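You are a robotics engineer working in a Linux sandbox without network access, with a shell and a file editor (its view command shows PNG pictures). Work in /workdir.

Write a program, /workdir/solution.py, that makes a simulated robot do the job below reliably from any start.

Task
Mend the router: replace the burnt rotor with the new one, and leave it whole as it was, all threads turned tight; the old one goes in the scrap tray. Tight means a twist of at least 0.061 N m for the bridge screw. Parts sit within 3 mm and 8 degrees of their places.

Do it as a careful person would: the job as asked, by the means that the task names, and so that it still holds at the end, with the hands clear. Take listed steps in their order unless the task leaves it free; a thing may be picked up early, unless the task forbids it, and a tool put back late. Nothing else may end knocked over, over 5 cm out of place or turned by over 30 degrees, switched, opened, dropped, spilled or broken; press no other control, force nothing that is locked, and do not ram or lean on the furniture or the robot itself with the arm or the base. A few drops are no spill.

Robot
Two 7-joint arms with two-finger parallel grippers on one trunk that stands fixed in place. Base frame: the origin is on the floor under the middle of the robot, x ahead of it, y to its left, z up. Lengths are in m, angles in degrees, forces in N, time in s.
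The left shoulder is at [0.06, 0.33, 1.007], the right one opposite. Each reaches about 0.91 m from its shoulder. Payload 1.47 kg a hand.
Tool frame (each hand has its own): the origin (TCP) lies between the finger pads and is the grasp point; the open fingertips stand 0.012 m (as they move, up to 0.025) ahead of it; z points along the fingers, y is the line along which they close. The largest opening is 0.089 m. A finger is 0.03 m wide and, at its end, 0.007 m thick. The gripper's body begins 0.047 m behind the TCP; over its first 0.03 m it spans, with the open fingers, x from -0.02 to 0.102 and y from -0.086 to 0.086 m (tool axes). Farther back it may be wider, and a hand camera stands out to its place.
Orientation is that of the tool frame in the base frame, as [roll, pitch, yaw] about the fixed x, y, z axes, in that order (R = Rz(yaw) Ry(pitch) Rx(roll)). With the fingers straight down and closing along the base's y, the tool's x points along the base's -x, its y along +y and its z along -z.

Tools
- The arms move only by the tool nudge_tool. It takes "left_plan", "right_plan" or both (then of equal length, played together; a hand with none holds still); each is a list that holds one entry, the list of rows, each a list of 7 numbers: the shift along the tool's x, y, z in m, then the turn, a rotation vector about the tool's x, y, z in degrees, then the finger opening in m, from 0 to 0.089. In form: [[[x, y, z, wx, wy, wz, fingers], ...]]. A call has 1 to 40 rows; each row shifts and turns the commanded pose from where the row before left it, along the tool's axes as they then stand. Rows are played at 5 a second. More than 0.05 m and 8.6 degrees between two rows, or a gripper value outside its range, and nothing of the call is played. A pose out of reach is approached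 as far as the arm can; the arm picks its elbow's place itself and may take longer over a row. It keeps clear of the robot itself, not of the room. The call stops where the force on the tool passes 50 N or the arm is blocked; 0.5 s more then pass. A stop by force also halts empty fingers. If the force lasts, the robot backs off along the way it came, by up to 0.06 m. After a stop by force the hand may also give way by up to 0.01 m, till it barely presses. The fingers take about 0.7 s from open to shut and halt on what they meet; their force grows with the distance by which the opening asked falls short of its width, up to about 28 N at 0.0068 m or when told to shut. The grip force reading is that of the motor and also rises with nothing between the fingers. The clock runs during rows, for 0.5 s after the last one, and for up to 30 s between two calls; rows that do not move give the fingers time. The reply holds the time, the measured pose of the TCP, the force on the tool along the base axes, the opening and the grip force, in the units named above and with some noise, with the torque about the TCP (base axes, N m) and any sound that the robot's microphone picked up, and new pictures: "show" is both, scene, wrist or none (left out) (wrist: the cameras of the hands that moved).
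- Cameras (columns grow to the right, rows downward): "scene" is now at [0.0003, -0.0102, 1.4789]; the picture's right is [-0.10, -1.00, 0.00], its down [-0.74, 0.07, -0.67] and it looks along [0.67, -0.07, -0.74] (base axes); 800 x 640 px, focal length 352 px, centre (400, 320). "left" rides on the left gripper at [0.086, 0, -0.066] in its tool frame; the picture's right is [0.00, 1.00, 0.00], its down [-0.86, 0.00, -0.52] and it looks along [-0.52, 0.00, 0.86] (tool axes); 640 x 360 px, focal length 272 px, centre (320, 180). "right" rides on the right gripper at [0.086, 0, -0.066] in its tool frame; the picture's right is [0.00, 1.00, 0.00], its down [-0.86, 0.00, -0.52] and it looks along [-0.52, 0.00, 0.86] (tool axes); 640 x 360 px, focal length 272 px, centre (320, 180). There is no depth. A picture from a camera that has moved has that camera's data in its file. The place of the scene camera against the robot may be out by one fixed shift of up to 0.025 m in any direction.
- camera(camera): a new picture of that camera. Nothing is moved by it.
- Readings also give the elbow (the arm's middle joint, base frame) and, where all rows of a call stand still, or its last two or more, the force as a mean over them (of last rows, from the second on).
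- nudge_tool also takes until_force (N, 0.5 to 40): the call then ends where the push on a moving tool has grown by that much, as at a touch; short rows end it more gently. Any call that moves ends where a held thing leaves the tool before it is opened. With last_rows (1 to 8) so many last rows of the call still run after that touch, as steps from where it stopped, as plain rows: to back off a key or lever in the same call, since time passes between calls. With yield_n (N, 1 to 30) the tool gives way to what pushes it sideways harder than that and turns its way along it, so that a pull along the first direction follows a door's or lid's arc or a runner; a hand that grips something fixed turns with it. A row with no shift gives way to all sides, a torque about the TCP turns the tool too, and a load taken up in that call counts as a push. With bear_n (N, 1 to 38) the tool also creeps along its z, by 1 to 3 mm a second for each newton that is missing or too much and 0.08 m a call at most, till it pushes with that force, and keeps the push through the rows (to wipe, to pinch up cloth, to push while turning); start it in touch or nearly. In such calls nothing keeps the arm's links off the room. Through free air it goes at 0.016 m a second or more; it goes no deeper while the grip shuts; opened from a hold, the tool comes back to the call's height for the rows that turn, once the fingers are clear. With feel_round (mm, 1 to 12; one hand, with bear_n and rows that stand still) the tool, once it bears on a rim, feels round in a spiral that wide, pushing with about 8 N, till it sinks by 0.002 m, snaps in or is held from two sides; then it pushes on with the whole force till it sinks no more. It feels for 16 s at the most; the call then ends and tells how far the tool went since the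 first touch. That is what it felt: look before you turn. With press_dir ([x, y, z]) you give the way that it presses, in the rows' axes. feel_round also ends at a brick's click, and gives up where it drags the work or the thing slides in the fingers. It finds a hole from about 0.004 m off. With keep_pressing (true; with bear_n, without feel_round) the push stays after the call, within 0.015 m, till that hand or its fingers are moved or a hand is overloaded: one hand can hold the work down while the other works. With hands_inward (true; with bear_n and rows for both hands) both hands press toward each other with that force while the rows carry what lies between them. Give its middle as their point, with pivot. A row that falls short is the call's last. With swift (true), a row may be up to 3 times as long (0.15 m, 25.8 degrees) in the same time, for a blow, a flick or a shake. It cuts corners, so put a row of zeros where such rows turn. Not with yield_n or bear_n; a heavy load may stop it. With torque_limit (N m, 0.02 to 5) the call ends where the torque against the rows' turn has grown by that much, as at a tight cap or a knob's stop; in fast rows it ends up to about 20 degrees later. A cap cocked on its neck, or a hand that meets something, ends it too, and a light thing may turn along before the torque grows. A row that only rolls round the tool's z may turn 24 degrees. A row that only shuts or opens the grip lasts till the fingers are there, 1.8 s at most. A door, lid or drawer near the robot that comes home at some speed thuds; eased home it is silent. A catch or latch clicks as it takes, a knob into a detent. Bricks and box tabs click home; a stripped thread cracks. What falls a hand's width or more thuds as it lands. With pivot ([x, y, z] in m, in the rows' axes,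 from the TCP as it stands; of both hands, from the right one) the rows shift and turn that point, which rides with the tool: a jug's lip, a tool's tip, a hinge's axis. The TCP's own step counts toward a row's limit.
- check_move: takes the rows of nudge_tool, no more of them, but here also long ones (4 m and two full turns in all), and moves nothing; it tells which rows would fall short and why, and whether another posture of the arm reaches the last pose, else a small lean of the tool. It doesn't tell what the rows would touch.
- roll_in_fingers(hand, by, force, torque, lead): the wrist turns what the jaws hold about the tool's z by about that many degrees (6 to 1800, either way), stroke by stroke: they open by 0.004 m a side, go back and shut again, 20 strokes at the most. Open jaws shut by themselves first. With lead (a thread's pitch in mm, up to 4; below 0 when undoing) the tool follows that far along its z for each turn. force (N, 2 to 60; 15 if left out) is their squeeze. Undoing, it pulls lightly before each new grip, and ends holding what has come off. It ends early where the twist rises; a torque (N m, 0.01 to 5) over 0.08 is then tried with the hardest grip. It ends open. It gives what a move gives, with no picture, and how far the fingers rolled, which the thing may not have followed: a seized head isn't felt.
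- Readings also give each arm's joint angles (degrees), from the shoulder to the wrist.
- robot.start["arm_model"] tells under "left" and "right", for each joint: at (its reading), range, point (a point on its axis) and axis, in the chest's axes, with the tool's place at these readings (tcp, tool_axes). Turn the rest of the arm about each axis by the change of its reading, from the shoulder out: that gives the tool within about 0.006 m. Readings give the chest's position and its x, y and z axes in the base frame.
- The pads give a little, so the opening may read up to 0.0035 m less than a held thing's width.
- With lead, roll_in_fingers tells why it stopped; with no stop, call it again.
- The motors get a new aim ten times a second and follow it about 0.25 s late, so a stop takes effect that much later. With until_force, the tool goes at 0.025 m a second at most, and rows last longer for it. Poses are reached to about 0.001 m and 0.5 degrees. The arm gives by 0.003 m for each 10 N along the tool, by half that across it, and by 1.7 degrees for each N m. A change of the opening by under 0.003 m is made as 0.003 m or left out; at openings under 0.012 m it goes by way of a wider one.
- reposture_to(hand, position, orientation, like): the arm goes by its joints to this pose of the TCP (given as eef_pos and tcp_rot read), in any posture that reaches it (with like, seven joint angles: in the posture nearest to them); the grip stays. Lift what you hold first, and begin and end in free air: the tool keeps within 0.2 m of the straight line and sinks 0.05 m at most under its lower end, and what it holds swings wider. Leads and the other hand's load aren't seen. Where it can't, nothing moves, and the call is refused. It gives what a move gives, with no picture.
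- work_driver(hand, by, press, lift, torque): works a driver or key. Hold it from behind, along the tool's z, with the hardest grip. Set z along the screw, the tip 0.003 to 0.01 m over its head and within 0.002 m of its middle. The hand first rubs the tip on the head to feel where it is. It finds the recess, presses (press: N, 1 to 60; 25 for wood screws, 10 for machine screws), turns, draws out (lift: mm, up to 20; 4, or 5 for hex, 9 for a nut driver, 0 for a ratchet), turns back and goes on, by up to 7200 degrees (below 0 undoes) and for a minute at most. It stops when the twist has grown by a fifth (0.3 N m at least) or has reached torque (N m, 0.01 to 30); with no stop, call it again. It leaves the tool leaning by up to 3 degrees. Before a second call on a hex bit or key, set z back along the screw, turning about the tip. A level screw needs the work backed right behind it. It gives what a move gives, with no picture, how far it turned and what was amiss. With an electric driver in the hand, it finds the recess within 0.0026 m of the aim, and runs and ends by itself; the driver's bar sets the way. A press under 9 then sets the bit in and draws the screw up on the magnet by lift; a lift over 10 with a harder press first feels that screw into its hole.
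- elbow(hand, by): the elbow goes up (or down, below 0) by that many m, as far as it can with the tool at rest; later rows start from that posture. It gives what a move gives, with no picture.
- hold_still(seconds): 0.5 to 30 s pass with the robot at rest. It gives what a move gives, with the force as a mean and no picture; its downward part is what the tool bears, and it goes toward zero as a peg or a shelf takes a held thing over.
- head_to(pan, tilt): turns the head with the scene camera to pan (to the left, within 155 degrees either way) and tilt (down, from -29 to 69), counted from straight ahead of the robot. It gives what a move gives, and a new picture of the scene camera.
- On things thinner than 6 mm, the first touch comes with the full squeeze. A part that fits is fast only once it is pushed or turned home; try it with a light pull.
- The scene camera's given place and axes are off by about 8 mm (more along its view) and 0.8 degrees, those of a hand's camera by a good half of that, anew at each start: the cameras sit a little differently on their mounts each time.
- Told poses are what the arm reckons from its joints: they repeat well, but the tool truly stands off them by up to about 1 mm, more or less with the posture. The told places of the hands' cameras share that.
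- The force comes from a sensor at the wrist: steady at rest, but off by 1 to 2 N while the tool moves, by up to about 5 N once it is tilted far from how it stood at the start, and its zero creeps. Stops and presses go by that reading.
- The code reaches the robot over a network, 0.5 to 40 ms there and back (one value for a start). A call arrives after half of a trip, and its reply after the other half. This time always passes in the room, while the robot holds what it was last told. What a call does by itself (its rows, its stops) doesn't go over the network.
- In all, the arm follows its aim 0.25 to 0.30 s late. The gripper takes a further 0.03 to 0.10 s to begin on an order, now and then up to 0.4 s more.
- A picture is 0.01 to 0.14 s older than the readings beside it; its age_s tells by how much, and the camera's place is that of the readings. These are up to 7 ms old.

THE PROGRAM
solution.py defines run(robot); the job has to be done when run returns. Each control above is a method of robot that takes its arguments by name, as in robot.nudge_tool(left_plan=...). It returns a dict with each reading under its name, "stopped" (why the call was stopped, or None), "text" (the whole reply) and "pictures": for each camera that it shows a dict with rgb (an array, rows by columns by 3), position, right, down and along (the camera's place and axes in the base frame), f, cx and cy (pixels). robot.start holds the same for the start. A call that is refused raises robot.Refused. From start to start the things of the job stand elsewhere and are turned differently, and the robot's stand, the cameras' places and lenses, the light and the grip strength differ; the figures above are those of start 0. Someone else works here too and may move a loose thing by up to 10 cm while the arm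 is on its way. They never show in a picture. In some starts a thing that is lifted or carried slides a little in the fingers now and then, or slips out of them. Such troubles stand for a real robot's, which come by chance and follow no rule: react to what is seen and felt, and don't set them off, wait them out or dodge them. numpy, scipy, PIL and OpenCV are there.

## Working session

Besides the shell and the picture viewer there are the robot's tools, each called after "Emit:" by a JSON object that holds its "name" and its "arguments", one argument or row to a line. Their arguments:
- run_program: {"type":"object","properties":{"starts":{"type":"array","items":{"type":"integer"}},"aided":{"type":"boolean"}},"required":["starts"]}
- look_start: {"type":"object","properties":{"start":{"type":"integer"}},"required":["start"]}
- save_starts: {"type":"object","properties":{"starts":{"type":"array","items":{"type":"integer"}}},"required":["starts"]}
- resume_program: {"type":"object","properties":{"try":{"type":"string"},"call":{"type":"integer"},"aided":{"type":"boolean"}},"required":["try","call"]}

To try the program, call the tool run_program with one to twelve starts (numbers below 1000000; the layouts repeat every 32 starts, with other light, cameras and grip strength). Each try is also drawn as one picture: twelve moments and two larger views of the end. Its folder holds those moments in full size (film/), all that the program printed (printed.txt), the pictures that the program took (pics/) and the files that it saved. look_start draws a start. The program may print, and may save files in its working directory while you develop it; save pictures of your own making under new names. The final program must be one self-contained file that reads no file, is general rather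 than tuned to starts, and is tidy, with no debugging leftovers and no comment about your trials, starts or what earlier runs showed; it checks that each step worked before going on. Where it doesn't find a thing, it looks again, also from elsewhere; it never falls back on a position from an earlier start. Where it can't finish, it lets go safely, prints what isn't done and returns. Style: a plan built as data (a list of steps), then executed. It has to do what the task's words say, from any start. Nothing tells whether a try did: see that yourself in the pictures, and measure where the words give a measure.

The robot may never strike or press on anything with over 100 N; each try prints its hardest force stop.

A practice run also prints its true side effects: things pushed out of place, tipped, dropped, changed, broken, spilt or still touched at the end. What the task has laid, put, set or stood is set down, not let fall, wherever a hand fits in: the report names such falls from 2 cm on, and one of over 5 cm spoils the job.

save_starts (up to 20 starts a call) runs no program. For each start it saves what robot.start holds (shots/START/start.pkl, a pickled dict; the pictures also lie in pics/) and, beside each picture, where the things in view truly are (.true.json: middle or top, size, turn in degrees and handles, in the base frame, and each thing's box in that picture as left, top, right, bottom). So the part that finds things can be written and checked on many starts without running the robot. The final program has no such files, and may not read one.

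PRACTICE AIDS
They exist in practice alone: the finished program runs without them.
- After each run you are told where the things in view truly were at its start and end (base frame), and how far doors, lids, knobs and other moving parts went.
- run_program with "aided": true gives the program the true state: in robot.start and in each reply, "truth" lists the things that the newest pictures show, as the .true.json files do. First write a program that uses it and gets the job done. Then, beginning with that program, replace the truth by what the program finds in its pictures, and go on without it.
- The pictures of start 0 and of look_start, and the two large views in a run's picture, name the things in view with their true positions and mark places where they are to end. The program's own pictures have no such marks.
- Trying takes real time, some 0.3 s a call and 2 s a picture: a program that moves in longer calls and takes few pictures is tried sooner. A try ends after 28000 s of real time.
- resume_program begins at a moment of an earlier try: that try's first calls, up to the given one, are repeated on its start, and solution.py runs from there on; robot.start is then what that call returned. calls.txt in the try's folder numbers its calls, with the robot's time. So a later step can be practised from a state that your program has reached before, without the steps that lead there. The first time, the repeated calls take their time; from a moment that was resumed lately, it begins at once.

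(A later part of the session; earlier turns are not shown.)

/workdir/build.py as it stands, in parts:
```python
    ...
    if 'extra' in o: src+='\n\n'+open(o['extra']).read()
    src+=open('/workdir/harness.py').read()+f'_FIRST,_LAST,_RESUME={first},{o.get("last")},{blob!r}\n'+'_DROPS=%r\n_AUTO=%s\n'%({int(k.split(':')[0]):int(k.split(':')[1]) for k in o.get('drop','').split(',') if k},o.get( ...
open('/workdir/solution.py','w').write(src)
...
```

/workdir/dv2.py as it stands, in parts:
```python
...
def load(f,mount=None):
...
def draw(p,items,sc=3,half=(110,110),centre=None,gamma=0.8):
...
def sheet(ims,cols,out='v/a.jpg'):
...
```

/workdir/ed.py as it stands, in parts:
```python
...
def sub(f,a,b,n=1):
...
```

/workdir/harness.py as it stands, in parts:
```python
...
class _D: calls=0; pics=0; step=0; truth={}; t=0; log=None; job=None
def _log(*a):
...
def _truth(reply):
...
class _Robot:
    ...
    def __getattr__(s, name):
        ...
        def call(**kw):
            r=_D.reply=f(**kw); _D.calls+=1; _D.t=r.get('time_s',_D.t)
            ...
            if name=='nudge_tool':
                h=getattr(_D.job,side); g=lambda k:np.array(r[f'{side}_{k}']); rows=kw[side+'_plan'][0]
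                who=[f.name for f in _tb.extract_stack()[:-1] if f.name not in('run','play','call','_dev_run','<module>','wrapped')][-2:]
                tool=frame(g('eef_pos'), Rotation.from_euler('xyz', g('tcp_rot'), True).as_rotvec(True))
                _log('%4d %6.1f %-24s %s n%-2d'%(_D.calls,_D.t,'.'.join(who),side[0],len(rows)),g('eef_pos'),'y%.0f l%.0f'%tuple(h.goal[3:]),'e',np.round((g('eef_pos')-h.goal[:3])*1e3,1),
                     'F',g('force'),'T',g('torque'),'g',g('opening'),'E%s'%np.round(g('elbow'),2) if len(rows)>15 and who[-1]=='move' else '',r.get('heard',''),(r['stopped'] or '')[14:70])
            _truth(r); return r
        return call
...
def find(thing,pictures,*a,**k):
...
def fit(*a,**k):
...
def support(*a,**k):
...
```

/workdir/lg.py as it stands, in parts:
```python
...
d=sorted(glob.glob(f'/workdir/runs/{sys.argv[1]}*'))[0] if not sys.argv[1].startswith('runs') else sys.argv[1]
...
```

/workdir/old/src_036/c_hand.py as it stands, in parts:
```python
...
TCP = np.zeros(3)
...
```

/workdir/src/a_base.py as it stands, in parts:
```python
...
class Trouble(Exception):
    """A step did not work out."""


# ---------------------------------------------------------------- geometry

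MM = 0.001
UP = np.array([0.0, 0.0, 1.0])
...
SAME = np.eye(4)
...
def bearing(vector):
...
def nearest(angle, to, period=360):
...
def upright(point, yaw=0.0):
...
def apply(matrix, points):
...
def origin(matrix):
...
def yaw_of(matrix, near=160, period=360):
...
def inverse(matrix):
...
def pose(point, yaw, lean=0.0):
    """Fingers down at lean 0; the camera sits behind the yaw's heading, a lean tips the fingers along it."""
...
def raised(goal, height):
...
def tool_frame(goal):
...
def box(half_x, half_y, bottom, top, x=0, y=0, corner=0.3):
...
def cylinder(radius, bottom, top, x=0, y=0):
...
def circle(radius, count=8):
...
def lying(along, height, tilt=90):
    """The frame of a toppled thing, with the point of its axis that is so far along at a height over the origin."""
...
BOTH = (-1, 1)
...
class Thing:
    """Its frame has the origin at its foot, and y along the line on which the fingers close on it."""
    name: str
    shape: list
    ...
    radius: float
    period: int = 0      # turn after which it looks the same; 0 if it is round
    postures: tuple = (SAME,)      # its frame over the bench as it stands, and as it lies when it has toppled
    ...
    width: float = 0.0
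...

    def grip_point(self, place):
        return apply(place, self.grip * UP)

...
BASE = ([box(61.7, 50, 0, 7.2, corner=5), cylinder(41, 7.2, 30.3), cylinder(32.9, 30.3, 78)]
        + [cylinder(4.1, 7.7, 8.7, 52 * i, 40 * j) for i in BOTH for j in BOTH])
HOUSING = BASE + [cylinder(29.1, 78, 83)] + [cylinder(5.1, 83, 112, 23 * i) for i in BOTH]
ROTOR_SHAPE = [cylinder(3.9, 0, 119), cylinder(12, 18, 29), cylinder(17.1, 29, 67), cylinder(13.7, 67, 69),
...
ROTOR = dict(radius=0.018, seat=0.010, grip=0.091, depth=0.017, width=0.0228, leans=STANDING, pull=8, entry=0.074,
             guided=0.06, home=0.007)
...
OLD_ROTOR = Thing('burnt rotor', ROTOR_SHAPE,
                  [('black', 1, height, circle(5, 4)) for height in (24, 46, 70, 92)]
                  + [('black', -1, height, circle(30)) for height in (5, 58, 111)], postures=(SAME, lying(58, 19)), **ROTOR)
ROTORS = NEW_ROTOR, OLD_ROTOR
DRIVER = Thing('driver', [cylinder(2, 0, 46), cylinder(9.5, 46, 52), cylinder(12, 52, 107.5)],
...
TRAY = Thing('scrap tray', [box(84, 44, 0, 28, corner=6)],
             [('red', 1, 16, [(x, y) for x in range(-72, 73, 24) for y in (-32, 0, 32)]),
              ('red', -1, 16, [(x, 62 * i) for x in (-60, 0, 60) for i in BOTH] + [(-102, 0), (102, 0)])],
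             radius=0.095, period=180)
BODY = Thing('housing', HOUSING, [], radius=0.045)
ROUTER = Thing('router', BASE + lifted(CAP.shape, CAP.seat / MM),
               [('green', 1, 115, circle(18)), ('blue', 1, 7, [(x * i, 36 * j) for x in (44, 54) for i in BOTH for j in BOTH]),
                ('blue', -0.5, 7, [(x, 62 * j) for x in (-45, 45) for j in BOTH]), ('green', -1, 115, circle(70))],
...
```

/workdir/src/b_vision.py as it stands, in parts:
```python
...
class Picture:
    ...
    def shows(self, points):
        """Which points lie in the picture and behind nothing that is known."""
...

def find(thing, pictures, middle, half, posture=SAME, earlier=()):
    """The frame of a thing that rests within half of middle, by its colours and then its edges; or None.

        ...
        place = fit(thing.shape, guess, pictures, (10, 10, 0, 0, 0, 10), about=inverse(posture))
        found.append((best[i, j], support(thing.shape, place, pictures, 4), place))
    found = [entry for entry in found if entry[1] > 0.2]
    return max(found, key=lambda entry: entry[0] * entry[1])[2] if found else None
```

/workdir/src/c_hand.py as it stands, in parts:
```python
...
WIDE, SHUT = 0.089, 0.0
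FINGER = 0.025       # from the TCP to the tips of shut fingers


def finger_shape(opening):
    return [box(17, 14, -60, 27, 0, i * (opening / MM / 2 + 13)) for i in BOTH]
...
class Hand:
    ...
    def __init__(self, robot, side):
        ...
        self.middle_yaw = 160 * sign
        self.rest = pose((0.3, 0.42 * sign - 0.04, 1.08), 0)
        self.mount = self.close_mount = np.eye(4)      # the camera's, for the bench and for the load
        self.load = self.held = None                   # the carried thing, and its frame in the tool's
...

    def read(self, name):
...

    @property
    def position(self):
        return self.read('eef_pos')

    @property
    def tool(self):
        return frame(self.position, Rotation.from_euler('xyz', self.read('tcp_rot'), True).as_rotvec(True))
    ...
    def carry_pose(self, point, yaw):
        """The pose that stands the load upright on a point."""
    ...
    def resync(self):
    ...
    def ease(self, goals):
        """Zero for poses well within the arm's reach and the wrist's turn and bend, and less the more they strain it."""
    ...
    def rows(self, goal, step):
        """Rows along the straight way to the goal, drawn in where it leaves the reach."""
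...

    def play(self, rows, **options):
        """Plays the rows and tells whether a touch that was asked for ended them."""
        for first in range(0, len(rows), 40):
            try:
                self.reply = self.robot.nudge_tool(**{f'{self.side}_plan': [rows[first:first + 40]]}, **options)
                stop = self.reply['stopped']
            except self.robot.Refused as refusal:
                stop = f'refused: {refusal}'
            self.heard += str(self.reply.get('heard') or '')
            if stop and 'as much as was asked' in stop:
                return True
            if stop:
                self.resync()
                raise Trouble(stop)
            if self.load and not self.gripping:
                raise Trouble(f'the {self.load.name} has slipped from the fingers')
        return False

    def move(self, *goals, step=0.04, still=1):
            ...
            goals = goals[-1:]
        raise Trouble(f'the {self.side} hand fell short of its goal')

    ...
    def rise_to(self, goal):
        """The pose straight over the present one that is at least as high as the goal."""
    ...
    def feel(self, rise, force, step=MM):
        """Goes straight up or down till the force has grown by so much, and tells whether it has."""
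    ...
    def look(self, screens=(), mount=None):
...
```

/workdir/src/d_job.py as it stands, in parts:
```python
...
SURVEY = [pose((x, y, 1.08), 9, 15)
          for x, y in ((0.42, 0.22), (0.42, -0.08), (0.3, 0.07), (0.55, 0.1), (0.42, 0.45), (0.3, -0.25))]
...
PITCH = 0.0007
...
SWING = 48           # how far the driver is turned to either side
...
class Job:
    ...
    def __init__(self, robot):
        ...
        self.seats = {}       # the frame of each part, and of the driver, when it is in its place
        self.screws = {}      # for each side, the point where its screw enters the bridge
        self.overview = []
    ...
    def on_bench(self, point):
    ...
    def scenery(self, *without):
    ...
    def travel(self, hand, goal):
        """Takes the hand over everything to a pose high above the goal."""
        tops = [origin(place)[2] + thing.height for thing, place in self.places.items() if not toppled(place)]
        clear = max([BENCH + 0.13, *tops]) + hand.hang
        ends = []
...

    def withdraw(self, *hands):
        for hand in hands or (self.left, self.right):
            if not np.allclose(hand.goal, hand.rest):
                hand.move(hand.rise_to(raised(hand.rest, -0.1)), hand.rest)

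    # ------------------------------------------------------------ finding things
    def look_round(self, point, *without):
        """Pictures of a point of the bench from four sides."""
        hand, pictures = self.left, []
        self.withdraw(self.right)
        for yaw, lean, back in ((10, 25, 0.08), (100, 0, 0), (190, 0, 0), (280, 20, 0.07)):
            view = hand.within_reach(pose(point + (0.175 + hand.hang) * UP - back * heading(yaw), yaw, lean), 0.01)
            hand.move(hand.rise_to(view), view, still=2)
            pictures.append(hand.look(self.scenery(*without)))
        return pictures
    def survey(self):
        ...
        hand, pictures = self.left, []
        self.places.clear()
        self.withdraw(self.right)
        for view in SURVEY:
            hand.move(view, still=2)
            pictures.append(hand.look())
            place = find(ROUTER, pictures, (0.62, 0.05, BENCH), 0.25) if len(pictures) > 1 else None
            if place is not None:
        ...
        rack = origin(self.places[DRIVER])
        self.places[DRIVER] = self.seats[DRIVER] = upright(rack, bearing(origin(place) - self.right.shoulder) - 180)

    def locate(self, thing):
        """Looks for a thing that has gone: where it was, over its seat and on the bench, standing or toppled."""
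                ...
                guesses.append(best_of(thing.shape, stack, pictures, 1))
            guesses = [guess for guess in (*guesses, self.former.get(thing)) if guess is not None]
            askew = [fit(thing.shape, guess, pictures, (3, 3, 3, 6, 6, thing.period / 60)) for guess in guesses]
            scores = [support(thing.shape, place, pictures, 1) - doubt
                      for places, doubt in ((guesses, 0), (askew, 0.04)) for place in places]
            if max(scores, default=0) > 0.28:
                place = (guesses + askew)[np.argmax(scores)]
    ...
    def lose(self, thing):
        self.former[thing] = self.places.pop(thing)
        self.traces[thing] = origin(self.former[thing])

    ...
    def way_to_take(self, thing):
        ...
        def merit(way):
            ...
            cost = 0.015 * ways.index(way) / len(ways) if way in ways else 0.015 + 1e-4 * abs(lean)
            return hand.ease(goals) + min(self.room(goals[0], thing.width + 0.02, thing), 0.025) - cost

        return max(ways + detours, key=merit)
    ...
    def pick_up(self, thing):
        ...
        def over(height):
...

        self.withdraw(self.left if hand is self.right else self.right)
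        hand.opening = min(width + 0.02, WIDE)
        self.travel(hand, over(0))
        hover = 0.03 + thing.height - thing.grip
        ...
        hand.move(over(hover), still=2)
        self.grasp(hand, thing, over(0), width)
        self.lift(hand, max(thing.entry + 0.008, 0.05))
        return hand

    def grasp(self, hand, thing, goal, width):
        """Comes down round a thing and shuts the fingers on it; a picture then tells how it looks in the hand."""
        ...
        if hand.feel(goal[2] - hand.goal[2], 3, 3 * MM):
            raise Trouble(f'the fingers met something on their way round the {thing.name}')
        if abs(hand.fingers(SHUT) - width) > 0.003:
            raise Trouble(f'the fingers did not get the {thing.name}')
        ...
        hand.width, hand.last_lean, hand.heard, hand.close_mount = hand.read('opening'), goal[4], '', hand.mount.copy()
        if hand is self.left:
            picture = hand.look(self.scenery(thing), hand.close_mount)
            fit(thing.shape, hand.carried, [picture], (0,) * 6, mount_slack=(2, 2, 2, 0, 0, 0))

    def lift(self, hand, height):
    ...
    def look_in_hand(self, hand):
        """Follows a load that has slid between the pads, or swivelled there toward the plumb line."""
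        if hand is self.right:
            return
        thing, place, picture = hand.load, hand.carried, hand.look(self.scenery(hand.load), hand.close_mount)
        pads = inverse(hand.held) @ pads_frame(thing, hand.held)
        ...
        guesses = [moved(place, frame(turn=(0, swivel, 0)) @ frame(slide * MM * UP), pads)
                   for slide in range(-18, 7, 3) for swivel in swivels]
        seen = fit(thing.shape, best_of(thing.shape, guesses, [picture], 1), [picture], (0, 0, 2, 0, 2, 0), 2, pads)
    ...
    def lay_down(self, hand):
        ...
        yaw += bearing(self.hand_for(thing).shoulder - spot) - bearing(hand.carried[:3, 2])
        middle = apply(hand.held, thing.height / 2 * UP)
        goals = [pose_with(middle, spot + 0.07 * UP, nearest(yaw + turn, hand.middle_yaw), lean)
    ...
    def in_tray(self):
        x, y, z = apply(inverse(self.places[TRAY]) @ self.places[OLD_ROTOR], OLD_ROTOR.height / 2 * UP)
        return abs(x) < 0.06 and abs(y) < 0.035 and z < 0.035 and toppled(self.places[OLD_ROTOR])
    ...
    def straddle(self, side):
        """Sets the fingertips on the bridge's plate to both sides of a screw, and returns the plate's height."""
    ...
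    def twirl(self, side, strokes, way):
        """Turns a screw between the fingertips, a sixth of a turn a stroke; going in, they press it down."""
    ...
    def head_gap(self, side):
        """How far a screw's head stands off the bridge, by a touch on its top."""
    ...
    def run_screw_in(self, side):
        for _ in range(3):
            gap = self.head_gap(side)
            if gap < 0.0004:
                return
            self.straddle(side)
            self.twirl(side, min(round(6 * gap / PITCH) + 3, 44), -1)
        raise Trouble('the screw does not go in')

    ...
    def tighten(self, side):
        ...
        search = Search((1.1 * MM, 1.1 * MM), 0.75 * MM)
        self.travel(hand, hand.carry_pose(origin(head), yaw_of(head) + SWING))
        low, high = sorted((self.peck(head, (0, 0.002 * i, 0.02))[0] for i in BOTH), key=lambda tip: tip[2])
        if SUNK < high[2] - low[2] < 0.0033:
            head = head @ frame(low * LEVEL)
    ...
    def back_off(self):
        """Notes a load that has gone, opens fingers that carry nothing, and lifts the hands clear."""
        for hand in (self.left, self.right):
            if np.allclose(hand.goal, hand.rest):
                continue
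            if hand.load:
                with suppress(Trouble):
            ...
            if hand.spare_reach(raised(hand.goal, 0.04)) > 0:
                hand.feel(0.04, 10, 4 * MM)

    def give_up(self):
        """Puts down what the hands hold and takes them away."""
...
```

View /workdir/v/a.jpg

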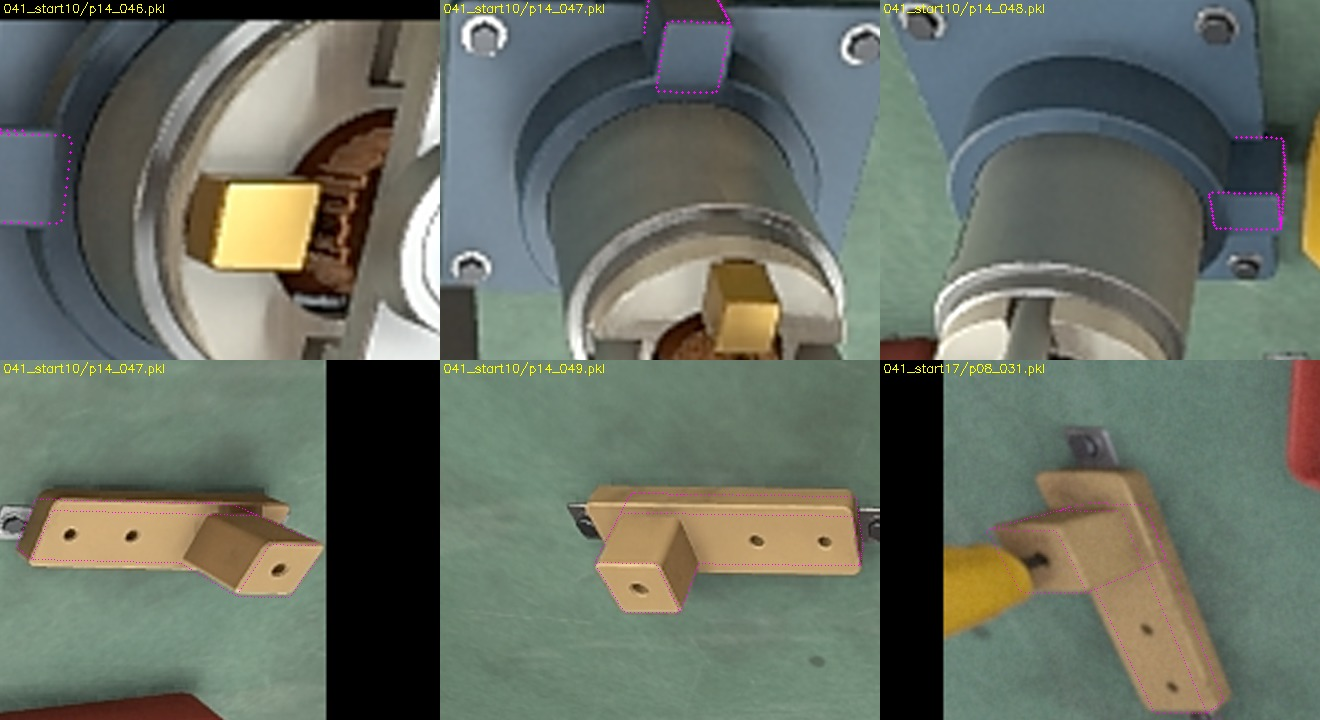

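```bash
cd /workdir; cat ed.py; grep -h -A6 'find burnt rotor' runs/0{38,39,41}*/log.txt | grep 'support locate' | awk '$3>0.2{print $3}' | tr '\n' ' '; cat > t.py <<'E'
from ed import *
sub(A,'''    """A step did not work out."""
''','''    """A step did not work out."""


class OutOfReach(Trouble):
    """An arm fell short of its goal."""
''')
sub(A,"HOUSING = BASE + [cylinder(29.1, 78, 83)] + [cylinder(5.1, 83, 112, 23 * i) for i in BOTH]",
      "HOUSING = BASE + [box(8, 10, 7.2, 30.3, 0, -45), cylinder(29.1, 78, 83)] + [cylinder(5.1, 83, 112, 23 * i) for i in BOTH]")
sub(A,"BODY = Thing('housing', HOUSING, [], radius=0.045)\n","BODY = Thing('housing', HOUSING, [], radius=0.045)\nRACK = Thing('rack', [box(12, 13, 14, 46), box(54, 15, 0, 14, 32)], [], radius=0.055)\n")
sub(A,'''    def grip_point(self, place):''','''    def middle(self, place):
        return apply(place, self.height / 2 * UP)

    def grip_point(self, place):''')
sub(B,"def find(thing, pictures, middle, half, posture=SAME, earlier=()):","def find(thing, pictures, middle, half, posture=SAME, earlier=()):")
sub(B,'''        found.append((best[i, j], support(thing.shape, place, pictures, 4), place))
    found = [entry for entry in found if entry[1] > 0.2]
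    return max(found, key=lambda entry: entry[0] * entry[1])[2] if found else None
''','''        edges = support(thing.shape, place, pictures, 4)
        if edges > 0.2 * thing.contrast and any(picture.shows(thing.middle(place)[None]) for picture in pictures):
            found.append((best[i, j] * edges, place))
    return max(found, key=lambda entry: entry[0])[1] if found else None
''')
sub(A,"    period: int = 0 ","    contrast: float = 1.0          # how well its edges show\n    period: int = 0 ")
sub(A,'''                  + [('black', -1, height, circle(30)) for height in (5, 58, 111)], postures=(SAME, lying(58, 19)), **ROTOR)''',
'''                  + [('black', -1, height, circle(30)) for height in (5, 58, 111)],
                  contrast=0.7, postures=(SAME, lying(58, 19)), **ROTOR)''')

sub(C,'''FINGER = 0.025       # from the TCP to the tips of shut fingers
''','''FINGER = 0.025       # from the TCP to the tips of shut fingers
READY = pose((0.38, 0.15, 1.08), 0), (50, -22, -15, 119, -6, 83, -143)      # for the left hand, with its arm's joints
REST = pose((0.26, 0.44, 1.1), 90), (0, -40, -25, 135, -18, 87, -135)
''')
sub(C,'''        self.rest = pose((0.3, 0.42 * sign - 0.04, 1.08), 0)
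''','''        self.mirror = np.array([1, sign, 1, sign, 1])
''')
sub(C,'''    @property
    def gripping(self):''','''    @property
    def resting(self):
        return np.linalg.norm(self.position - (REST[0] * self.mirror)[:3]) < 0.02

    @property
    def gripping(self):''')
sub(C,'''    def play(self, rows, **options):
        """Plays the rows and tells whether a touch that was asked for ended them."""
        for first in range(0, len(rows), 40):
            try:
                self.reply = self.robot.nudge_tool(**{f'{self.side}_plan': [rows[first:first + 40]]}, **options)
                stop = self.reply['stopped']
            except self.robot.Refused as refusal:
                stop = f'refused: {refusal}'
            self.heard += str(self.reply.get('heard') or '')
            if stop and 'as much as was asked' in stop:
                return True
            if stop:
                self.resync()
                raise Trouble(stop)
            if self.load and not self.gripping:
                raise Trouble(f'the {self.load.name} has slipped from the fingers')
        return False
''','''    def call(self, control, **arguments):
        """Moves the arm by one of the robot's controls, and tells whether a touch that was asked for ended that."""
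        try:
            self.reply = control(**arguments)
            stop = self.reply['stopped']
        except self.robot.Refused as refusal:
            stop = f'refused: {refusal}'
        self.heard += str(self.reply.get('heard') or '')
        if stop and 'as much as was asked' not in stop:
            self.resync()
            raise Trouble(stop)
        if self.load and not self.gripping:
            raise Trouble(f'the {self.load.name} has slipped from the fingers')
        return bool(stop)

    def play(self, rows, **options):
        return any(self.call(self.robot.nudge_tool, **{f'{self.side}_plan': [rows[first:first + 40]]}, **options)
                   for first in range(0, len(rows), 40))

    def reposture(self, goal, joints):
        goal = goal * self.mirror
        angles = Rotation.from_matrix(tool_frame(goal)[:3, :3]).as_euler('xyz', True)
        self.call(self.robot.reposture_to, hand=self.side, position=goal[:3].tolist(), orientation=angles.tolist(),
                  like=list(joints))
        self.goal = goal
        self.resync()
''')
sub(C,"raise Trouble(f'the {self.side} hand fell short of its goal')","raise OutOfReach(f'the {self.side} hand fell short of its goal')")

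sub(D,'''        self.screws = {}      # for each side''','''        self.fumbles = []     # the ways of taking a thing that have failed since the last grip
        self.screws = {}      # for each side''')
sub(D,'''        """Takes the hand over everything to a pose high above the goal."""
''','''        """Takes the hand over everything to a pose high above the goal."""
        self.engage(hand)
''')
sub(D,'''    def withdraw(self, *hands):
        for hand in hands or (self.left, self.right):
            if not np.allclose(hand.goal, hand.rest):
                hand.move(hand.rise_to(raised(hand.rest, -0.1)), hand.rest)
''','''    def gather(self, hand):
        """Takes a hand up and back, and its arm into the posture that its work starts from."""
        ready = READY[0] * hand.mirror
        with suppress(OutOfReach):
            hand.move(hand.rise_to(raised(ready, -0.06)), ready)
        hand.reposture(*READY)

    def withdraw(self, *hands):
        for hand in hands or (self.left, self.right):
            if not hand.resting:
                self.gather(hand)
                hand.reposture(*REST)

    def engage(self, hand):
        """Leaves the bench to one hand."""
        self.withdraw(self.left if hand is self.right else self.right)
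        if hand.resting:
            hand.reposture(*READY)
''')
sub(D,'''        hand, pictures = self.left, []
        self.withdraw(self.right)
        for yaw, lean, back''','''        hand, pictures = self.left, []
        self.engage(hand)
        for yaw, lean, back''')
sub(D,'''            hand.move(hand.rise_to(view), view, still=2)
''','''            with suppress(OutOfReach):
                hand.move(hand.rise_to(view), view, still=2)
''')
sub(D,'''        self.places.clear()
        self.withdraw(self.right)
        for view in SURVEY:
            hand.move(view, still=2)
''','''        self.places.clear()
        self.engage(hand)
        for view in SURVEY:
            with suppress(OutOfReach):
                hand.move(view, still=2)
''')
sub(D,'''upright(rack, bearing(origin(place) - self.right.shoulder) - 180)
''','''upright(rack, bearing(origin(place) - self.right.shoulder) - 180)
        self.places[RACK] = upright(self.on_bench(rack), yaw_of(place))
''')
sub(D,'''            guesses = [guess for guess in (*guesses, self.former.get(thing)) if guess is not None]
''','''            guesses = [guess for guess in (*guesses, self.former.get(thing)) if guess is not None]
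''')
sub(D,"if max(scores, default=0) > 0.28:","if max(scores, default=0) > 0.28 * thing.contrast:")
sub(D,"self.traces[thing] = origin(self.former[thing])","self.traces[thing] = thing.middle(self.former[thing])")
sub(D,'''            return hand.ease(goals) + min(self.room(goals[0], thing.width + 0.02, thing), 0.025) - cost
''','''            for other, *angles in self.fumbles:
                cost += 0.02 * max(1 - np.abs(nearest(yaw, angles[0]) - angles[0]) / 40 - abs(lean - angles[1]) / 40, 0) * (other is hand)
            room = self.room(goals[0], thing.width + 0.02, thing)
            return hand.ease(goals) + min(4 * room, room, 0.025) - cost
''')
sub(D,'''        self.withdraw(self.left if hand is self.right else self.right)
        hand.opening = min(width + 0.02, WIDE)
''','''        self.fumbles.append((hand, *way))
        hand.opening = min(width + 0.02, WIDE)
''')
sub(D,'''        self.grasp(hand, thing, over(0), width)
''','''        self.grasp(hand, thing, over(0), width)
        self.fumbles.clear()
''')
sub(D,'''            raise Trouble(f'the fingers met something on their way round the {thing.name}')
''','''            if hand.position[2] > goal[2] + 0.007:
                raise Trouble(f'the fingers met something on their way round the {thing.name}')
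            hand.move(raised(hand.goal, 0.002))
''')
sub(D,'''        if hand is self.left:
            picture = hand.look(self.scenery(thing), hand.close_mount)
            fit(thing.shape, hand.carried, [picture], (0,) * 6, mount_slack=(2, 2, 2, 0, 0, 0))
''','''        picture = hand.look(self.scenery(thing), hand.close_mount)
        fit(thing.shape, hand.carried, [picture], (0,) * 6, mount_slack=(2, 2, 2, 0, 0, 0))
''')
sub(D,'''        if hand is self.right:
            return
        thing, place, picture''','''        thing, place, picture''')
sub(D,"for slide in range(-18, 7, 3)","for slide in range(-30, 7, 3)")
sub(D,"middle = apply(hand.held, thing.height / 2 * UP)","middle = thing.middle(hand.held)")
sub(D,"apply(inverse(self.places[TRAY]) @ self.places[OLD_ROTOR], OLD_ROTOR.height / 2 * UP)","OLD_ROTOR.middle(inverse(self.places[TRAY]) @ self.places[OLD_ROTOR])")
sub(D,'''        for _ in range(3):
            gap = self.head_gap(side)
            if gap < 0.0004:
                return
            self.straddle(side)
            self.twirl(side, min(round(6 * gap / PITCH) + 3, 44), -1)
''','''        gap = 0.0045
        for _ in range(4):
            self.screws[side][2] = self.straddle(side)
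            self.twirl(side, round(6 * gap / PITCH) + 3, -1)
            gap = self.head_gap(side)
            if gap < 0.0004:
                return
''')
sub(D,'''        self.travel(hand, hand.carry_pose(origin(head), yaw_of(head) + SWING))
''','''        self.travel(hand, hand.carry_pose(origin(head), yaw_of(head) + SWING))
        self.look_in_hand(hand)
''')
sub(D,'''            if np.allclose(hand.goal, hand.rest):
                continue
''','''            if hand.resting:
                continue
''')
sub(D,'''                hand.feel(0.04, 10, 4 * MM)
''','''                hand.feel(0.04, 10, 4 * MM)
            self.gather(hand)
''')
sub(D,'''"""Notes a load that has gone, opens fingers that carry nothing, and lifts the hands clear."""''','''"""Notes a load that has gone, opens fingers that carry nothing, and takes the hands clear."""''')
import re
h=open('harness.py').read()
h=h.replace("""'E%s'%np.round(g('elbow'),2) if len(rows)>15 and who[-1]=='move' else ''""","""'J%s'%np.round(g('joint angles')).astype(int) if len(rows)>10 and who[-1]=='move' else ''""")
h=h.replace("not in('run','play','call',","not in('run','play','<genexpr>','call',")
h=h.replace("""            _truth(r); return r""","""            if name=='reposture_to': _log('%4d %6.1f reposture'%(_D.calls,_D.t),side[0],np.array(r[f'{side}_eef_pos']),'J',np.round(r[f'{side}_joint angles']).astype(int),'E',np.round(r[f'{side}_elbow'],2),r['stopped'] or '')
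            _truth(r); return r""")
open('harness.py','w').write(h)
E
python t.py && python build.py resume=041_start13:14
```

```text
A,B,C,D='src/a_base.py','src/b_vision.py','src/c_hand.py','src/d_job.py'
def sub(f,a,b,n=1):
    s=open(f).read(); assert s.count(a)>=1,(f,a); assert n!=1 or s.count(a)==1,(f,a,s.count(a)); open(f,'w').write(s.replace(a,b))
0.47 0.47 0.22 0.47 0.47 0.51 0.41 0.28 0.50 0.42 /workdir/runs/041_start13 === 14 tighten the first screw (call 283, t 959)
```

Emit:
{"name": "resume_program", "arguments": {
  "try": "041_start13",
  "call": 283,
  "aided": true
}}

```text
start 13: the program ran to its end; ended at 1219 s after 94 calls; force stops 0; side effects: rt driver on the floor; picture: runs/043_start13/film.png
truly, at the start (base frame, m): new rotor middle [0.553, 0.067, 0.8], turned -163.0 degrees; router cap middle [0.649, -0.006, 0.856], turned -81.0 degrees; scrap tray inside top [0.571, -0.226, 0.744], turned -108.0 degrees; scrap tray middle [0.571, -0.226, 0.754], turned -108.0 degrees
truly, at the end (base frame, m): new rotor middle [0.649, -0.006, 0.81], turned 44.0 degrees; brush ring middle [0.649, -0.006, 0.835], turned -81.0 degrees; bearing bridge middle [0.649, -0.007, 0.858], turned -80.0 degrees; router cap middle [0.473, 0.121, 0.778], turned -81.0 degrees; burnt rotor middle [0.569, -0.222, 0.761], turned 168.0 degrees; scrap tray inside top [0.571, -0.226, 0.744], turned -108.0 degrees
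! 15 t1042 the driver did not meet the screw
! 15 t1068 the driver did not meet the screw
! 15 t1093 the driver did not meet the screw
! 15 t1119 the driver did not meet the screw
! 15 t1144 the driver did not meet the screw
! 15 t1170 the driver did not meet the screw
! 15 t1196 the driver did not meet the screw
! 15 t1207 stopped in row 5 (right hand): the held thing left the tool; the comma
Could not tighten the second screw: stopped in row 5 (right hand): the held thing left the tool; the commanded pose is now the measured one.
Not done: tighten the second screw; put the driver back; put the cap on; press the cap home; take the hands away
end: t 1218.9 calls 377 pictures 9
```

```bash
cd /workdir; python lg.py 043 14 16 | cut -c1-170; python lg.py 043 15 30 | cut -c1-170;  python lg.py 043 15 1000 | tail -12 | cut -c1-170; cat > x8.py <<'E'
from dv2 import *
ims=[]
T={t.name:t for t in globals().values() if isinstance(t,Thing)}
for f in sys.argv[1:]:
    p=load(glob.glob('runs/'+f+'*')[0]); p.mount=p.d['close']; t=T[p.d['load']]
    ims.append(draw(p,[(t.shape,p.d['tool']@p.d['held'])],2,(105,100),centre=(320,250)))
sheet(ims,3)
E
python x8.py 043_start13/p1{4_001,4_002,5_003,5_004,5_005,5_009}
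```

```text
=== 14 tighten the first screw (call 283, t 0)
 284 964.3 gather.move l n25 379.3 149.9 1079.4 y0 l0 e [-0.7 -0.1 -0.6] F [0.1 -0.7 0.5] g 0.0 J[40 -22 -8 120 -3 82 -147]
 285 965.2 reposture l [0.3796 0.1497 1.0803] J [48 -23 -15 120 -6 82 -145] E [0.03 0.39 1.3]
 286 967.3 reposture l [0.2598 0.4402 1.0998] J [-23 -48 -3 134 -2 95 -115] E [-0.11 0.26 1.24]
 287 974.7 travel.move r n34 729.6 -217.2 949.2 y-151 l-20 e [-0.3 0.9 -0.8] F [-0.5 -0.3 0.4] g 0.0452 J[49 44 -59 84 54 60 -49]
 288 976.0 pick_up.move r n4 730.2 -217.9 900.7 y-151 l-20 e [0.3 0.2 0.5] F [-0.5 -0.1 0.2] g 0.0452
 289 980.2 grasp.feel r n18 729.8 -217.8 846.7 y-151 l-20 e [-0.1 0.3 -0.] F [-0.9 -0.5 0.2] g 0.0452
 290 982.0 grasp.fingers r n4 729.9 -217.9 846.8 y-151 l-20 e [0. 0.2 0.1] F [-0.9 -0.2 0.8] g 0.0243
 T hex screwdriver [(0.733, -0.216, 0.808, -81.0, 1)]
 T burnt rotor [(0.569, -0.222, 0.761, 168.0, 90)]
 picture p14_001.pkl
 GRASP driver [-28.71 0.00 86.99 | 0.00 160.10 0.00] mount [1.86 2.21 -0.47 | 0.00 0.00 0.00]
 292 986.0 lift.feel r n17 730.5 -217.6 896.8 y-151 l-20 e [0.6 0.5 0.1] F [-0.7 0.2 -0.1] g 0.0239
 T hex screwdriver [(0.733, -0.215, 0.834, -84.0, 1)]
 293 989.9 travel.move r n17 644.4 14.3 1001.9 y-103 l-20 e [-0.1 0.4 0.3] F [-0.8 0.1 0.] g 0.0239 J[56 40 -50 70 49 74 -71]
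 T hex screwdriver [(0.645, 0.018, 0.94, -36.0, 1)]
=== 15 tighten the second screw (call 312, t 1029)
 313 1031.5 travel.move r n9 652.6 -31.7 1026.7 y-103 l-20 e [0.5 0.6 -0.3] F [-0.7 0.1 0.1] g 0.0239
 T hex screwdriver [(0.653, -0.028, 0.964, -36.0, 1)]
 T bridge screw [(0.645, 0.017, 0.854, 113.0, 0), (0.652, -0.029, 0.854, 117.0, 0)]
 picture p15_003.pkl
 support look_in_hand 0.42
 support look_in_hand 0.33
 HELD driver change [0.72 0.00 -11.34 | -0.00 -1.62 0.00] TAKEN
 315 1033.4 peck.move r n6 651.1 -30.7 1012.8 y-103 l-20 e [-0.1 -0.2 -0.3] F [-0.9 -0.2 -0.2] g 0.0239
 T hex screwdriver [(0.651, -0.027, 0.95, -36.0, 1)]
 316 1041.9 peck.feel r n40 651.3 -30.2 984.8 y-103 l-20 e [0.1 0.3 -0.3] F [-0.4 0.3 -0.3] g 0.0239
 T hex screwdriver [(0.651, -0.026, 0.922, -36.0, 1)]
!!! Trouble('the driver did not meet the screw')
 317 1043.2 back_off.fingers r n4 651.3 -30.2 985.0 y-103 l-20 e [0.1 0.3 -0.1] F [-0.5 0.1 -0.2] g 0.0239
 T hex screwdriver [(0.651, -0.026, 0.923, -36.0, 1)]
 318 1045.8 back_off.feel r n10 651.2 -30.8 1024.8 y-103 l-20 e [0. -0.3 -0.3] F [-0.7 0.3 -0.3] g 0.0239
 T hex screwdriver [(0.652, -0.027, 0.962, -36.0, 1)]
 319 1051.0 gather.move r n23 380.5 -149.9 1079.7 y0 l0 e [0.5 0.1 -0.3] F [-0.4 0.1 0.] g 0.0239 J[75 -28 -36 119 -16 84 -135]
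 T hex screwdriver [(0.398, -0.15, 1.016, 69.0, 19)]
 320 1052.2 reposture r [0.3804 -0.1496 1.08] J [50 -22 -16 120 -6 82 -145] E [0.03 -0.39 1.3]
 T hex screwdriver [(0.398, -0.15, 1.017, 69.0, 19)]
=== 15 tighten the second screw (call 320, t 1052)
 321 1057.4 travel.move r n23 652.6 -33.3 1038.6 y-103 l-20 e [0.5 -1. 0.2] F [-1.2 0. -0.3] g 0.0239 J[37 30 -23 70 30 72 -66]
 T hex screwdriver [(0.654, -0.028, 0.97, -36.0, 1)]
 picture p15_004.pkl
 support look_in_hand 0.43
 support look_in_hand 0.25
 HELD driver change [0.25 -0.00 -6.37 | 0.00 -0.38 -0.00] TAKEN
 323 1059.3 peck.move r n6 651.0 -31.8 1020.3 y-103 l-20 e [-0.2 -1.3 0.8] F [-0.5 0.1 -0.1] g 0.0239
 T hex screwdriver [(0.652, -0.027, 0.951, -36.0, 1)]
 324 1067.8 peck.feel r n40 651.5 -31.3 992.3 y-103 l-20 e [0.3 -0.8 0.8] F [-0.7 -0.1 -0.4] g 0.0239
 T hex screwdriver [(0.653, -0.026, 0.923, -36.0, 1)]
!!! Trouble('the driver did not meet the screw')
 325 1069.2 back_off.fingers r n4 651.6 -31.4 992.4 y-103 l-20 e [0.4 -0.9 0.9] F [-0.8 -0.2 -0.5] g 0.0239
 326 1071.7 back_off.feel r n10 651.5 -32.1 1031.8 y-103 l-20 e [0.3 -1.6 0.3] F [-1. -0.2 -0.4] g 0.0239
 T hex screwdriver [(0.653, -0.027, 0.963, -36.0, 1)]
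 327 1076.8 gather.move r n23 379.2 -150.2 1080.0 y0 l0 e [-0.8 -0.2 0.] F [-0.5 0.3 -0.4] g 0.0239 J[49 -23 -16 120 -6 82 -144]
 T hex screwdriver [(0.396, -0.15, 1.01, 68.0, 17)]
 328 1077.6 reposture r [0.3803 -0.1505 1.0798] J [49 -23 -16 120 -6 82 -145] E [0.03 -0.39 1.3]
 T hex screwdriver [(0.398, -0.15, 1.009, 68.0, 17)]
=== 15 tighten the second screw (call 328, t 1078)
 329 1082.8 travel.move r n23 652.2 -32.2 1044.9 y-103 l-20 e [0.1 0.1 0.2] F [-0.8 0.1 0.1] g 0.0239 J[38 31 -26 69 31 74 -66]
 T hex screwdriver [(0.654, -0.025, 0.973, -36.0, 3)]
 picture p15_005.pkl
 support look_in_hand 0.39
 support look_in_hand 0.29
 HELD driver change [0.35 -0.00 -14.54 | 0.00 -0.47 0.00] TAKEN
 331 1084.6 peck.move r n6 651.6 -30.2 1034.7 y-103 l-20 e [0.4 0.3 0.7] F [-0.9 -0.1 -0.4] g 0.0239
 T hex screwdriver [(0.653, -0.023, 0.963, -36.0, 3)]
 332 1093.2 peck.feel r n40 651.7 -30.5 1006.0 y-103 l-20 e [0.5 0. -0.] F [-0.7 -0.1 -0.1] g 0.0239
 T hex screwdriver [(0.653, -0.023, 0.934, -36.0, 3)]
!!! Trouble('the driver did not meet the screw')
 333 1094.5 back_off.fingers r n4 651.7 -30.5 1006.2 y-103 l-20 e [0.5 0. 0.2] F [-0.7 -0.2 0.] g 0.0239
 334 1097.1 back_off.feel r n10 651.3 -30.6 1046.1 y-103 l-20 e [0.1 -0.1 0.1] F [-0.5 0.2 -0.5] g 0.0239
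 T hex screwdriver [(0.653, -0.023, 0.974, -36.0, 3)]
 335 1102.2 gather.move r n23 379.4 -149.8 1079.9 y0 l0 e [-0.6 0.2 -0.1] F [-0.8 -0.2 -0.3] g 0.0239 J[49 -22 -16 120 -6 82 -144]
 T hex screwdriver [(0.397, -0.15, 1.01, 68.0, 17)]
 336 1103.0 reposture r [0.3796 -0.1498 1.0799] J [49 -22 -16 120 -6 82 -144] E [0.03 -0.39 1.3]
=== 15 tighten the second screw (call 336, t 1103)
 337 1108.1 travel.move r n23 652.2 -31.7 1060.7 y-103 l-20 e [0.1 0.6 1.4] F [-0.9 0.2 -0.4] g 0.0239 J[36 31 -23 66 30 76 -65]
 T hex screwdriver [(0.654, -0.024, 0.989, -35.0, 4)]
 picture p15_006.pkl
 support look_in_hand 0.39
 support look_in_hand 0.38
 HELD driver change [0.45 -0.00 0.53 | -0.00 -0.45 0.00]
 339 1110.2 peck.move r n7 651.0 -29.9 1034.5 y-103 l-20 e [-0.2 0.6 0.5] F [-0.6 -0.1 0.2] g 0.0239
 T hex screwdriver [(0.653, -0.022, 0.963, -35.0, 4)]
 340 1118.8 peck.feel r n40 651.6 -29.5 1006.2 y-103 l-20 e [0.4 1. 0.2] F [-1.2 -0.3 0.1] g 0.0239
 T hex screwdriver [(0.653, -0.022, 0.934, -35.0, 4)]
!!! Trouble('the driver did not meet the screw')
 341 1120.1 back_off.fingers r n4 651.7 -29.5 1006.4 y-103 l-20 e [0.5 1. 0.4] F [-1.1 -0.3 0.] g 0.0239
 T hex screwdriver [(0.653, -0.022, 0.935, -35.0, 4)]
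 342 1122.7 back_off.feel r n10 651.3 -30.3 1045.8 y-103 l-20 e [0.1 0.2 -0.2] F [-0.8 0.3 -0.2] g 0.0239
 T hex screwdriver [(0.653, -0.022, 0.974, -35.0, 4)]
 343 1127.8 gather.move r n23 380.3 -150.3 1080.0 y0 l0 e [0.3 -0.3 0.] F [-0.3 -0.3 0.] g 0.0239 J[50 -23 -16 120 -6 82 -145]
 T hex screwdriver [(0.397, -0.15, 1.01, 69.0, 17)]
 344 1128.6 reposture r [0.3804 -0.1502 1.0799] J [50 -23 -16 120 -6 82 -145] E [0.03 -0.39 1.3]
 T hex screwdriver [(0.398, -0.15, 1.01, 68.0, 17)]
=== 15 tighten the second screw (call 344, t 1129)
 345 1133.7 travel.move r n23 652.3 -32.6 1059.0 y-103 l-20 e [0.2 -0.3 -0.3] F [-1.1 0. -0.2] g 0.0239 J[36 31 -24 66 30 76 -65]
 T hex screwdriver [(0.654, -0.025, 0.987, -36.0, 3)]
 picture p15_007.pkl
 support look_in_hand 0.44
 support look_in_hand 0.39
 HELD driver change [1.16 -0.00 -0.63 | -0.00 -1.15 0.00]
 347 1135.8 peck.move r n7 651.4 -30.9 1034.4 y-103 l-20 e [0.2 -0.4 0.4] F [-0.3 0. -0.1] g 0.0239
 T hex screwdriver [(0.653, -0.024, 0.962, -36.0, 3)]
 348 1144.3 peck.feel r n40 651.3 -31.0 1006.2 y-103 l-20 e [0.1 -0.5 0.2] F [-0.6 0. 0.2] g 0.0239
 T hex screwdriver [(0.653, -0.024, 0.934, -36.0, 3)]
!!! Trouble('the driver did not meet the screw')
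 349 1145.7 back_off.fingers r n4 651.3 -31.1 1006.5 y-103 l-20 e [0.1 -0.6 0.5] F [-0.4 0.2 0.2] g 0.0239
 350 1148.2 back_off.feel r n10 650.8 -31.0 1046.5 y-103 l-20 e [-0.4 -0.5 0.5] F [-0.8 0. -0.1] g 0.0239
 T hex screwdriver [(0.653, -0.024, 0.974, -36.0, 3)]
 351 1153.4 gather.move r n23 379.3 -149.7 1079.9 y0 l0 e [-0.7 0.3 -0.1] F [-0.4 0.2 -0.3] g 0.0239 J[50 -23 -16 120 -6 82 -144]
 T hex screwdriver [(0.397, -0.15, 1.01, 68.0, 17)]
 352 1154.1 reposture r [0.3794 -0.1496 1.0798] J [50 -23 -16 120 -6 82 -144] E [0.03 -0.39 1.3]
 T hex screwdriver [(0.397, -0.15, 1.009, 68.0, 17)]
=== 15 tighten the second screw (call 352, t 1154)
 353 1159.3 travel.move r n23 652.8 -32.5 1059.6 y-103 l-20 e [0.7 -0.2 0.3] F [-0.4 -0.3 -0.3] g 0.0239 J[36 31 -24 66 30 76 -65]
 T hex screwdriver [(0.655, -0.025, 0.988, -36.0, 4)]
 picture p15_008.pkl
 support look_in_hand 0.44
 support look_in_hand 0.40
 HELD driver change [1.10 0.00 -0.76 | 0.00 -1.10 0.00]
 355 1161.4 peck.move r n7 651.4 -30.5 1034.6 y-103 l-20 e [0.2 0. 0.6] F [-0.5 0.1 -0.4] g 0.0239
 T hex screwdriver [(0.653, -0.023, 0.963, -36.0, 4)]
 356 1169.9 peck.feel r n40 651.9 -30.3 1006.6 y-103 l-20 e [0.7 0.2 0.6] F [-0.7 0. 0.3] g 0.0239
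 T hex screwdriver [(0.654, -0.023, 0.935, -36.0, 3)]
!!! Trouble('the driver did not meet the screw')
 357 1171.3 back_off.fingers r n4 651.9 -30.3 1006.8 y-103 l-20 e [0.7 0.2 0.8] F [-0.7 0.4 0.1] g 0.0239
 358 1173.8 back_off.feel r n10 651.4 -30.6 1046.6 y-103 l-20 e [0.2 -0.1 0.6] F [-0.9 0.1 -0.4] g 0.0239
 T hex screwdriver [(0.653, -0.023, 0.974, -36.0, 3)]
 359 1179.0 gather.move r n23 380.7 -149.5 1080.2 y0 l0 e [0.7 0.5 0.2] F [-0.4 -0.1 0.1] g 0.0239 J[50 -22 -16 119 -6 82 -145]
 T hex screwdriver [(0.398, -0.15, 1.01, 68.0, 17)]
 360 1179.7 reposture r [0.3798 -0.1495 1.0798] J [50 -22 -16 120 -6 82 -145] E [0.03 -0.39 1.3]
 T hex screwdriver [(0.397, -0.149, 1.01, 68.0, 17)]
=== 15 tighten the second screw (call 360, t 1180)
 361 1184.9 travel.move r n23 652.4 -33.3 1060.4 y-103 l-20 e [0.3 -1. 1.1] F [-0.4 0.2 0.1] g 0.0239 J[36 31 -24 66 30 76 -65]
 T hex screwdriver [(0.654, -0.026, 0.988, -36.0, 3)]
 picture p15_009.pkl
 support look_in_hand 0.38
 support look_in_hand 0.38
 HELD driver change [-0.24 0.00 4.10 | -0.00 0.24 -0.00]
 363 1186.9 peck.move r n7 651.8 -31.2 1035.2 y-103 l-20 e [0.6 -0.7 1.2] F [-0.4 -0.2 -0.3] g 0.0239
 T hex screwdriver [(0.654, -0.024, 0.963, -36.0, 3)]
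 364 1195.5 peck.feel r n40 652.0 -30.8 1007.1 y-103 l-20 e [0.8 -0.3 1.1] F [-0.8 -0.1 0.] g 0.0239
 T hex screwdriver [(0.654, -0.024, 0.935, -36.0, 3)]
!!! Trouble('the driver did not meet the screw')
 365 1196.8 back_off.fingers r n4 652.1 -30.8 1007.3 y-103 l-20 e [0.9 -0.3 1.3] F [-0.8 -0.2 0.] g 0.0239
 366 1199.4 back_off.feel r n10 651.8 -30.9 1046.6 y-103 l-20 e [0.6 -0.4 0.6] F [-0.7 -0.2 -0.6] g 0.0239
 T hex screwdriver [(0.654, -0.024, 0.975, -36.0, 3)]
 367 1204.5 gather.move r n23 379.7 -149.9 1079.9 y0 l0 e [-0.3 0.1 -0.1] F [-1. -0.5 -0.2] g 0.0239 J[50 -23 -16 120 -6 82 -144]
 T hex screwdriver [(0.398, -0.15, 1.01, 68.0, 17)]
 368 1205.3 reposture r [0.3798 -0.1498 1.0799] J [50 -23 -16 120 -6 82 -144] E [0.03 -0.39 1.3]
=== 15 tighten the second screw (call 368, t 1205)
 369 1206.7 travel.move r n23 432.2 -128.3 1075.7 y-103 l-20 e [-219.9 -96. 16.4] F [-0.2 -0.2 0.] g 0.0 J[47 -9 -18 108 0 83 -132] thud, thud, thud, thud 5 the held thin
!!! Trouble('stopped in row 5 the held thing left the tool; the commanded pose is now the measured one')
 370 1208.1 back_off.fingers r n4 431.9 -128.1 1075.7 y-20 l-4 e [-0.3 0.2 0.] F [-0.5 -0.2 -0.1] g 0.0 thud, thud
 371 1209.6 let_go.fingers r n4 431.9 -128.1 1075.7 y-20 l-4 e [-0.3 0.2 0.] F [-0.4 -0.4 0.] g 0.008
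 372 1212.2 back_off.feel r n10 432.2 -128.3 1115.9 y-20 l-4 e [0. 0. 0.2] F [-0.8 -0.2 0.] g 0.008
 373 1214.1 gather.move r n7 379.6 -149.8 1079.8 y0 l0 e [-0.4 0.2 -0.2] F [-0.9 -0.4 0.3] g 0.008
 374 1214.9 reposture r [0.3797 -0.1499 1.0798] J [49 -22 -15 120 -6 82 -145] E [0.03 -0.39 1.3]
 375 1216.0 gather.move r n3 379.7 -150.0 1079.8 y0 l0 e [-0.3 0. -0.2] F [-0.6 -0.1 0.8] g 0.008
 376 1216.8 reposture r [0.3797 -0.15 1.0798] J [49 -23 -16 120 -6 82 -145] E [0.03 -0.39 1.3]
 377 1218.9 reposture r [0.2597 -0.4406 1.0995] J [-23 -48 -3 134 -2 95 -116] E [-0.11 -0.26 1.24]
 368 1205.3 reposture r [0.3798 -0.1498 1.0799] J [50 -23 -16 120 -6 82 -144] E [0.03 -0.39 1.3]
=== 15 tighten the second screw (call 368, t 1205)
 369 1206.7 travel.move r n23 432.2 -128.3 1075.7 y-103 l-20 e [-219.9 -96. 16.4] F [-0.2 -0.2 0.] g 0.0 J[47 -9 -18 108 0 83 -132] thud, thud, thud, thud 5 the held thin
!!! Trouble('stopped in row 5 the held thing left the tool; the commanded pose is now the measured one')
 370 1208.1 back_off.fingers r n4 431.9 -128.1 1075.7 y-20 l-4 e [-0.3 0.2 0.] F [-0.5 -0.2 -0.1] g 0.0 thud, thud
 371 1209.6 let_go.fingers r n4 431.9 -128.1 1075.7 y-20 l-4 e [-0.3 0.2 0.] F [-0.4 -0.4 0.] g 0.008
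 372 1212.2 back_off.feel r n10 432.2 -128.3 1115.9 y-20 l-4 e [0. 0. 0.2] F [-0.8 -0.2 0.] g 0.008
 373 1214.1 gather.move r n7 379.6 -149.8 1079.8 y0 l0 e [-0.4 0.2 -0.2] F [-0.9 -0.4 0.3] g 0.008
 374 1214.9 reposture r [0.3797 -0.1499 1.0798] J [49 -22 -15 120 -6 82 -145] E [0.03 -0.39 1.3]
 375 1216.0 gather.move r n3 379.7 -150.0 1079.8 y0 l0 e [-0.3 0. -0.2] F [-0.6 -0.1 0.8] g 0.008
 376 1216.8 reposture r [0.3797 -0.15 1.0798] J [49 -23 -16 120 -6 82 -145] E [0.03 -0.39 1.3]
 377 1218.9 reposture r [0.2597 -0.4406 1.0995] J [-23 -48 -3 134 -2 95 -116] E [-0.11 -0.26 1.24]
```

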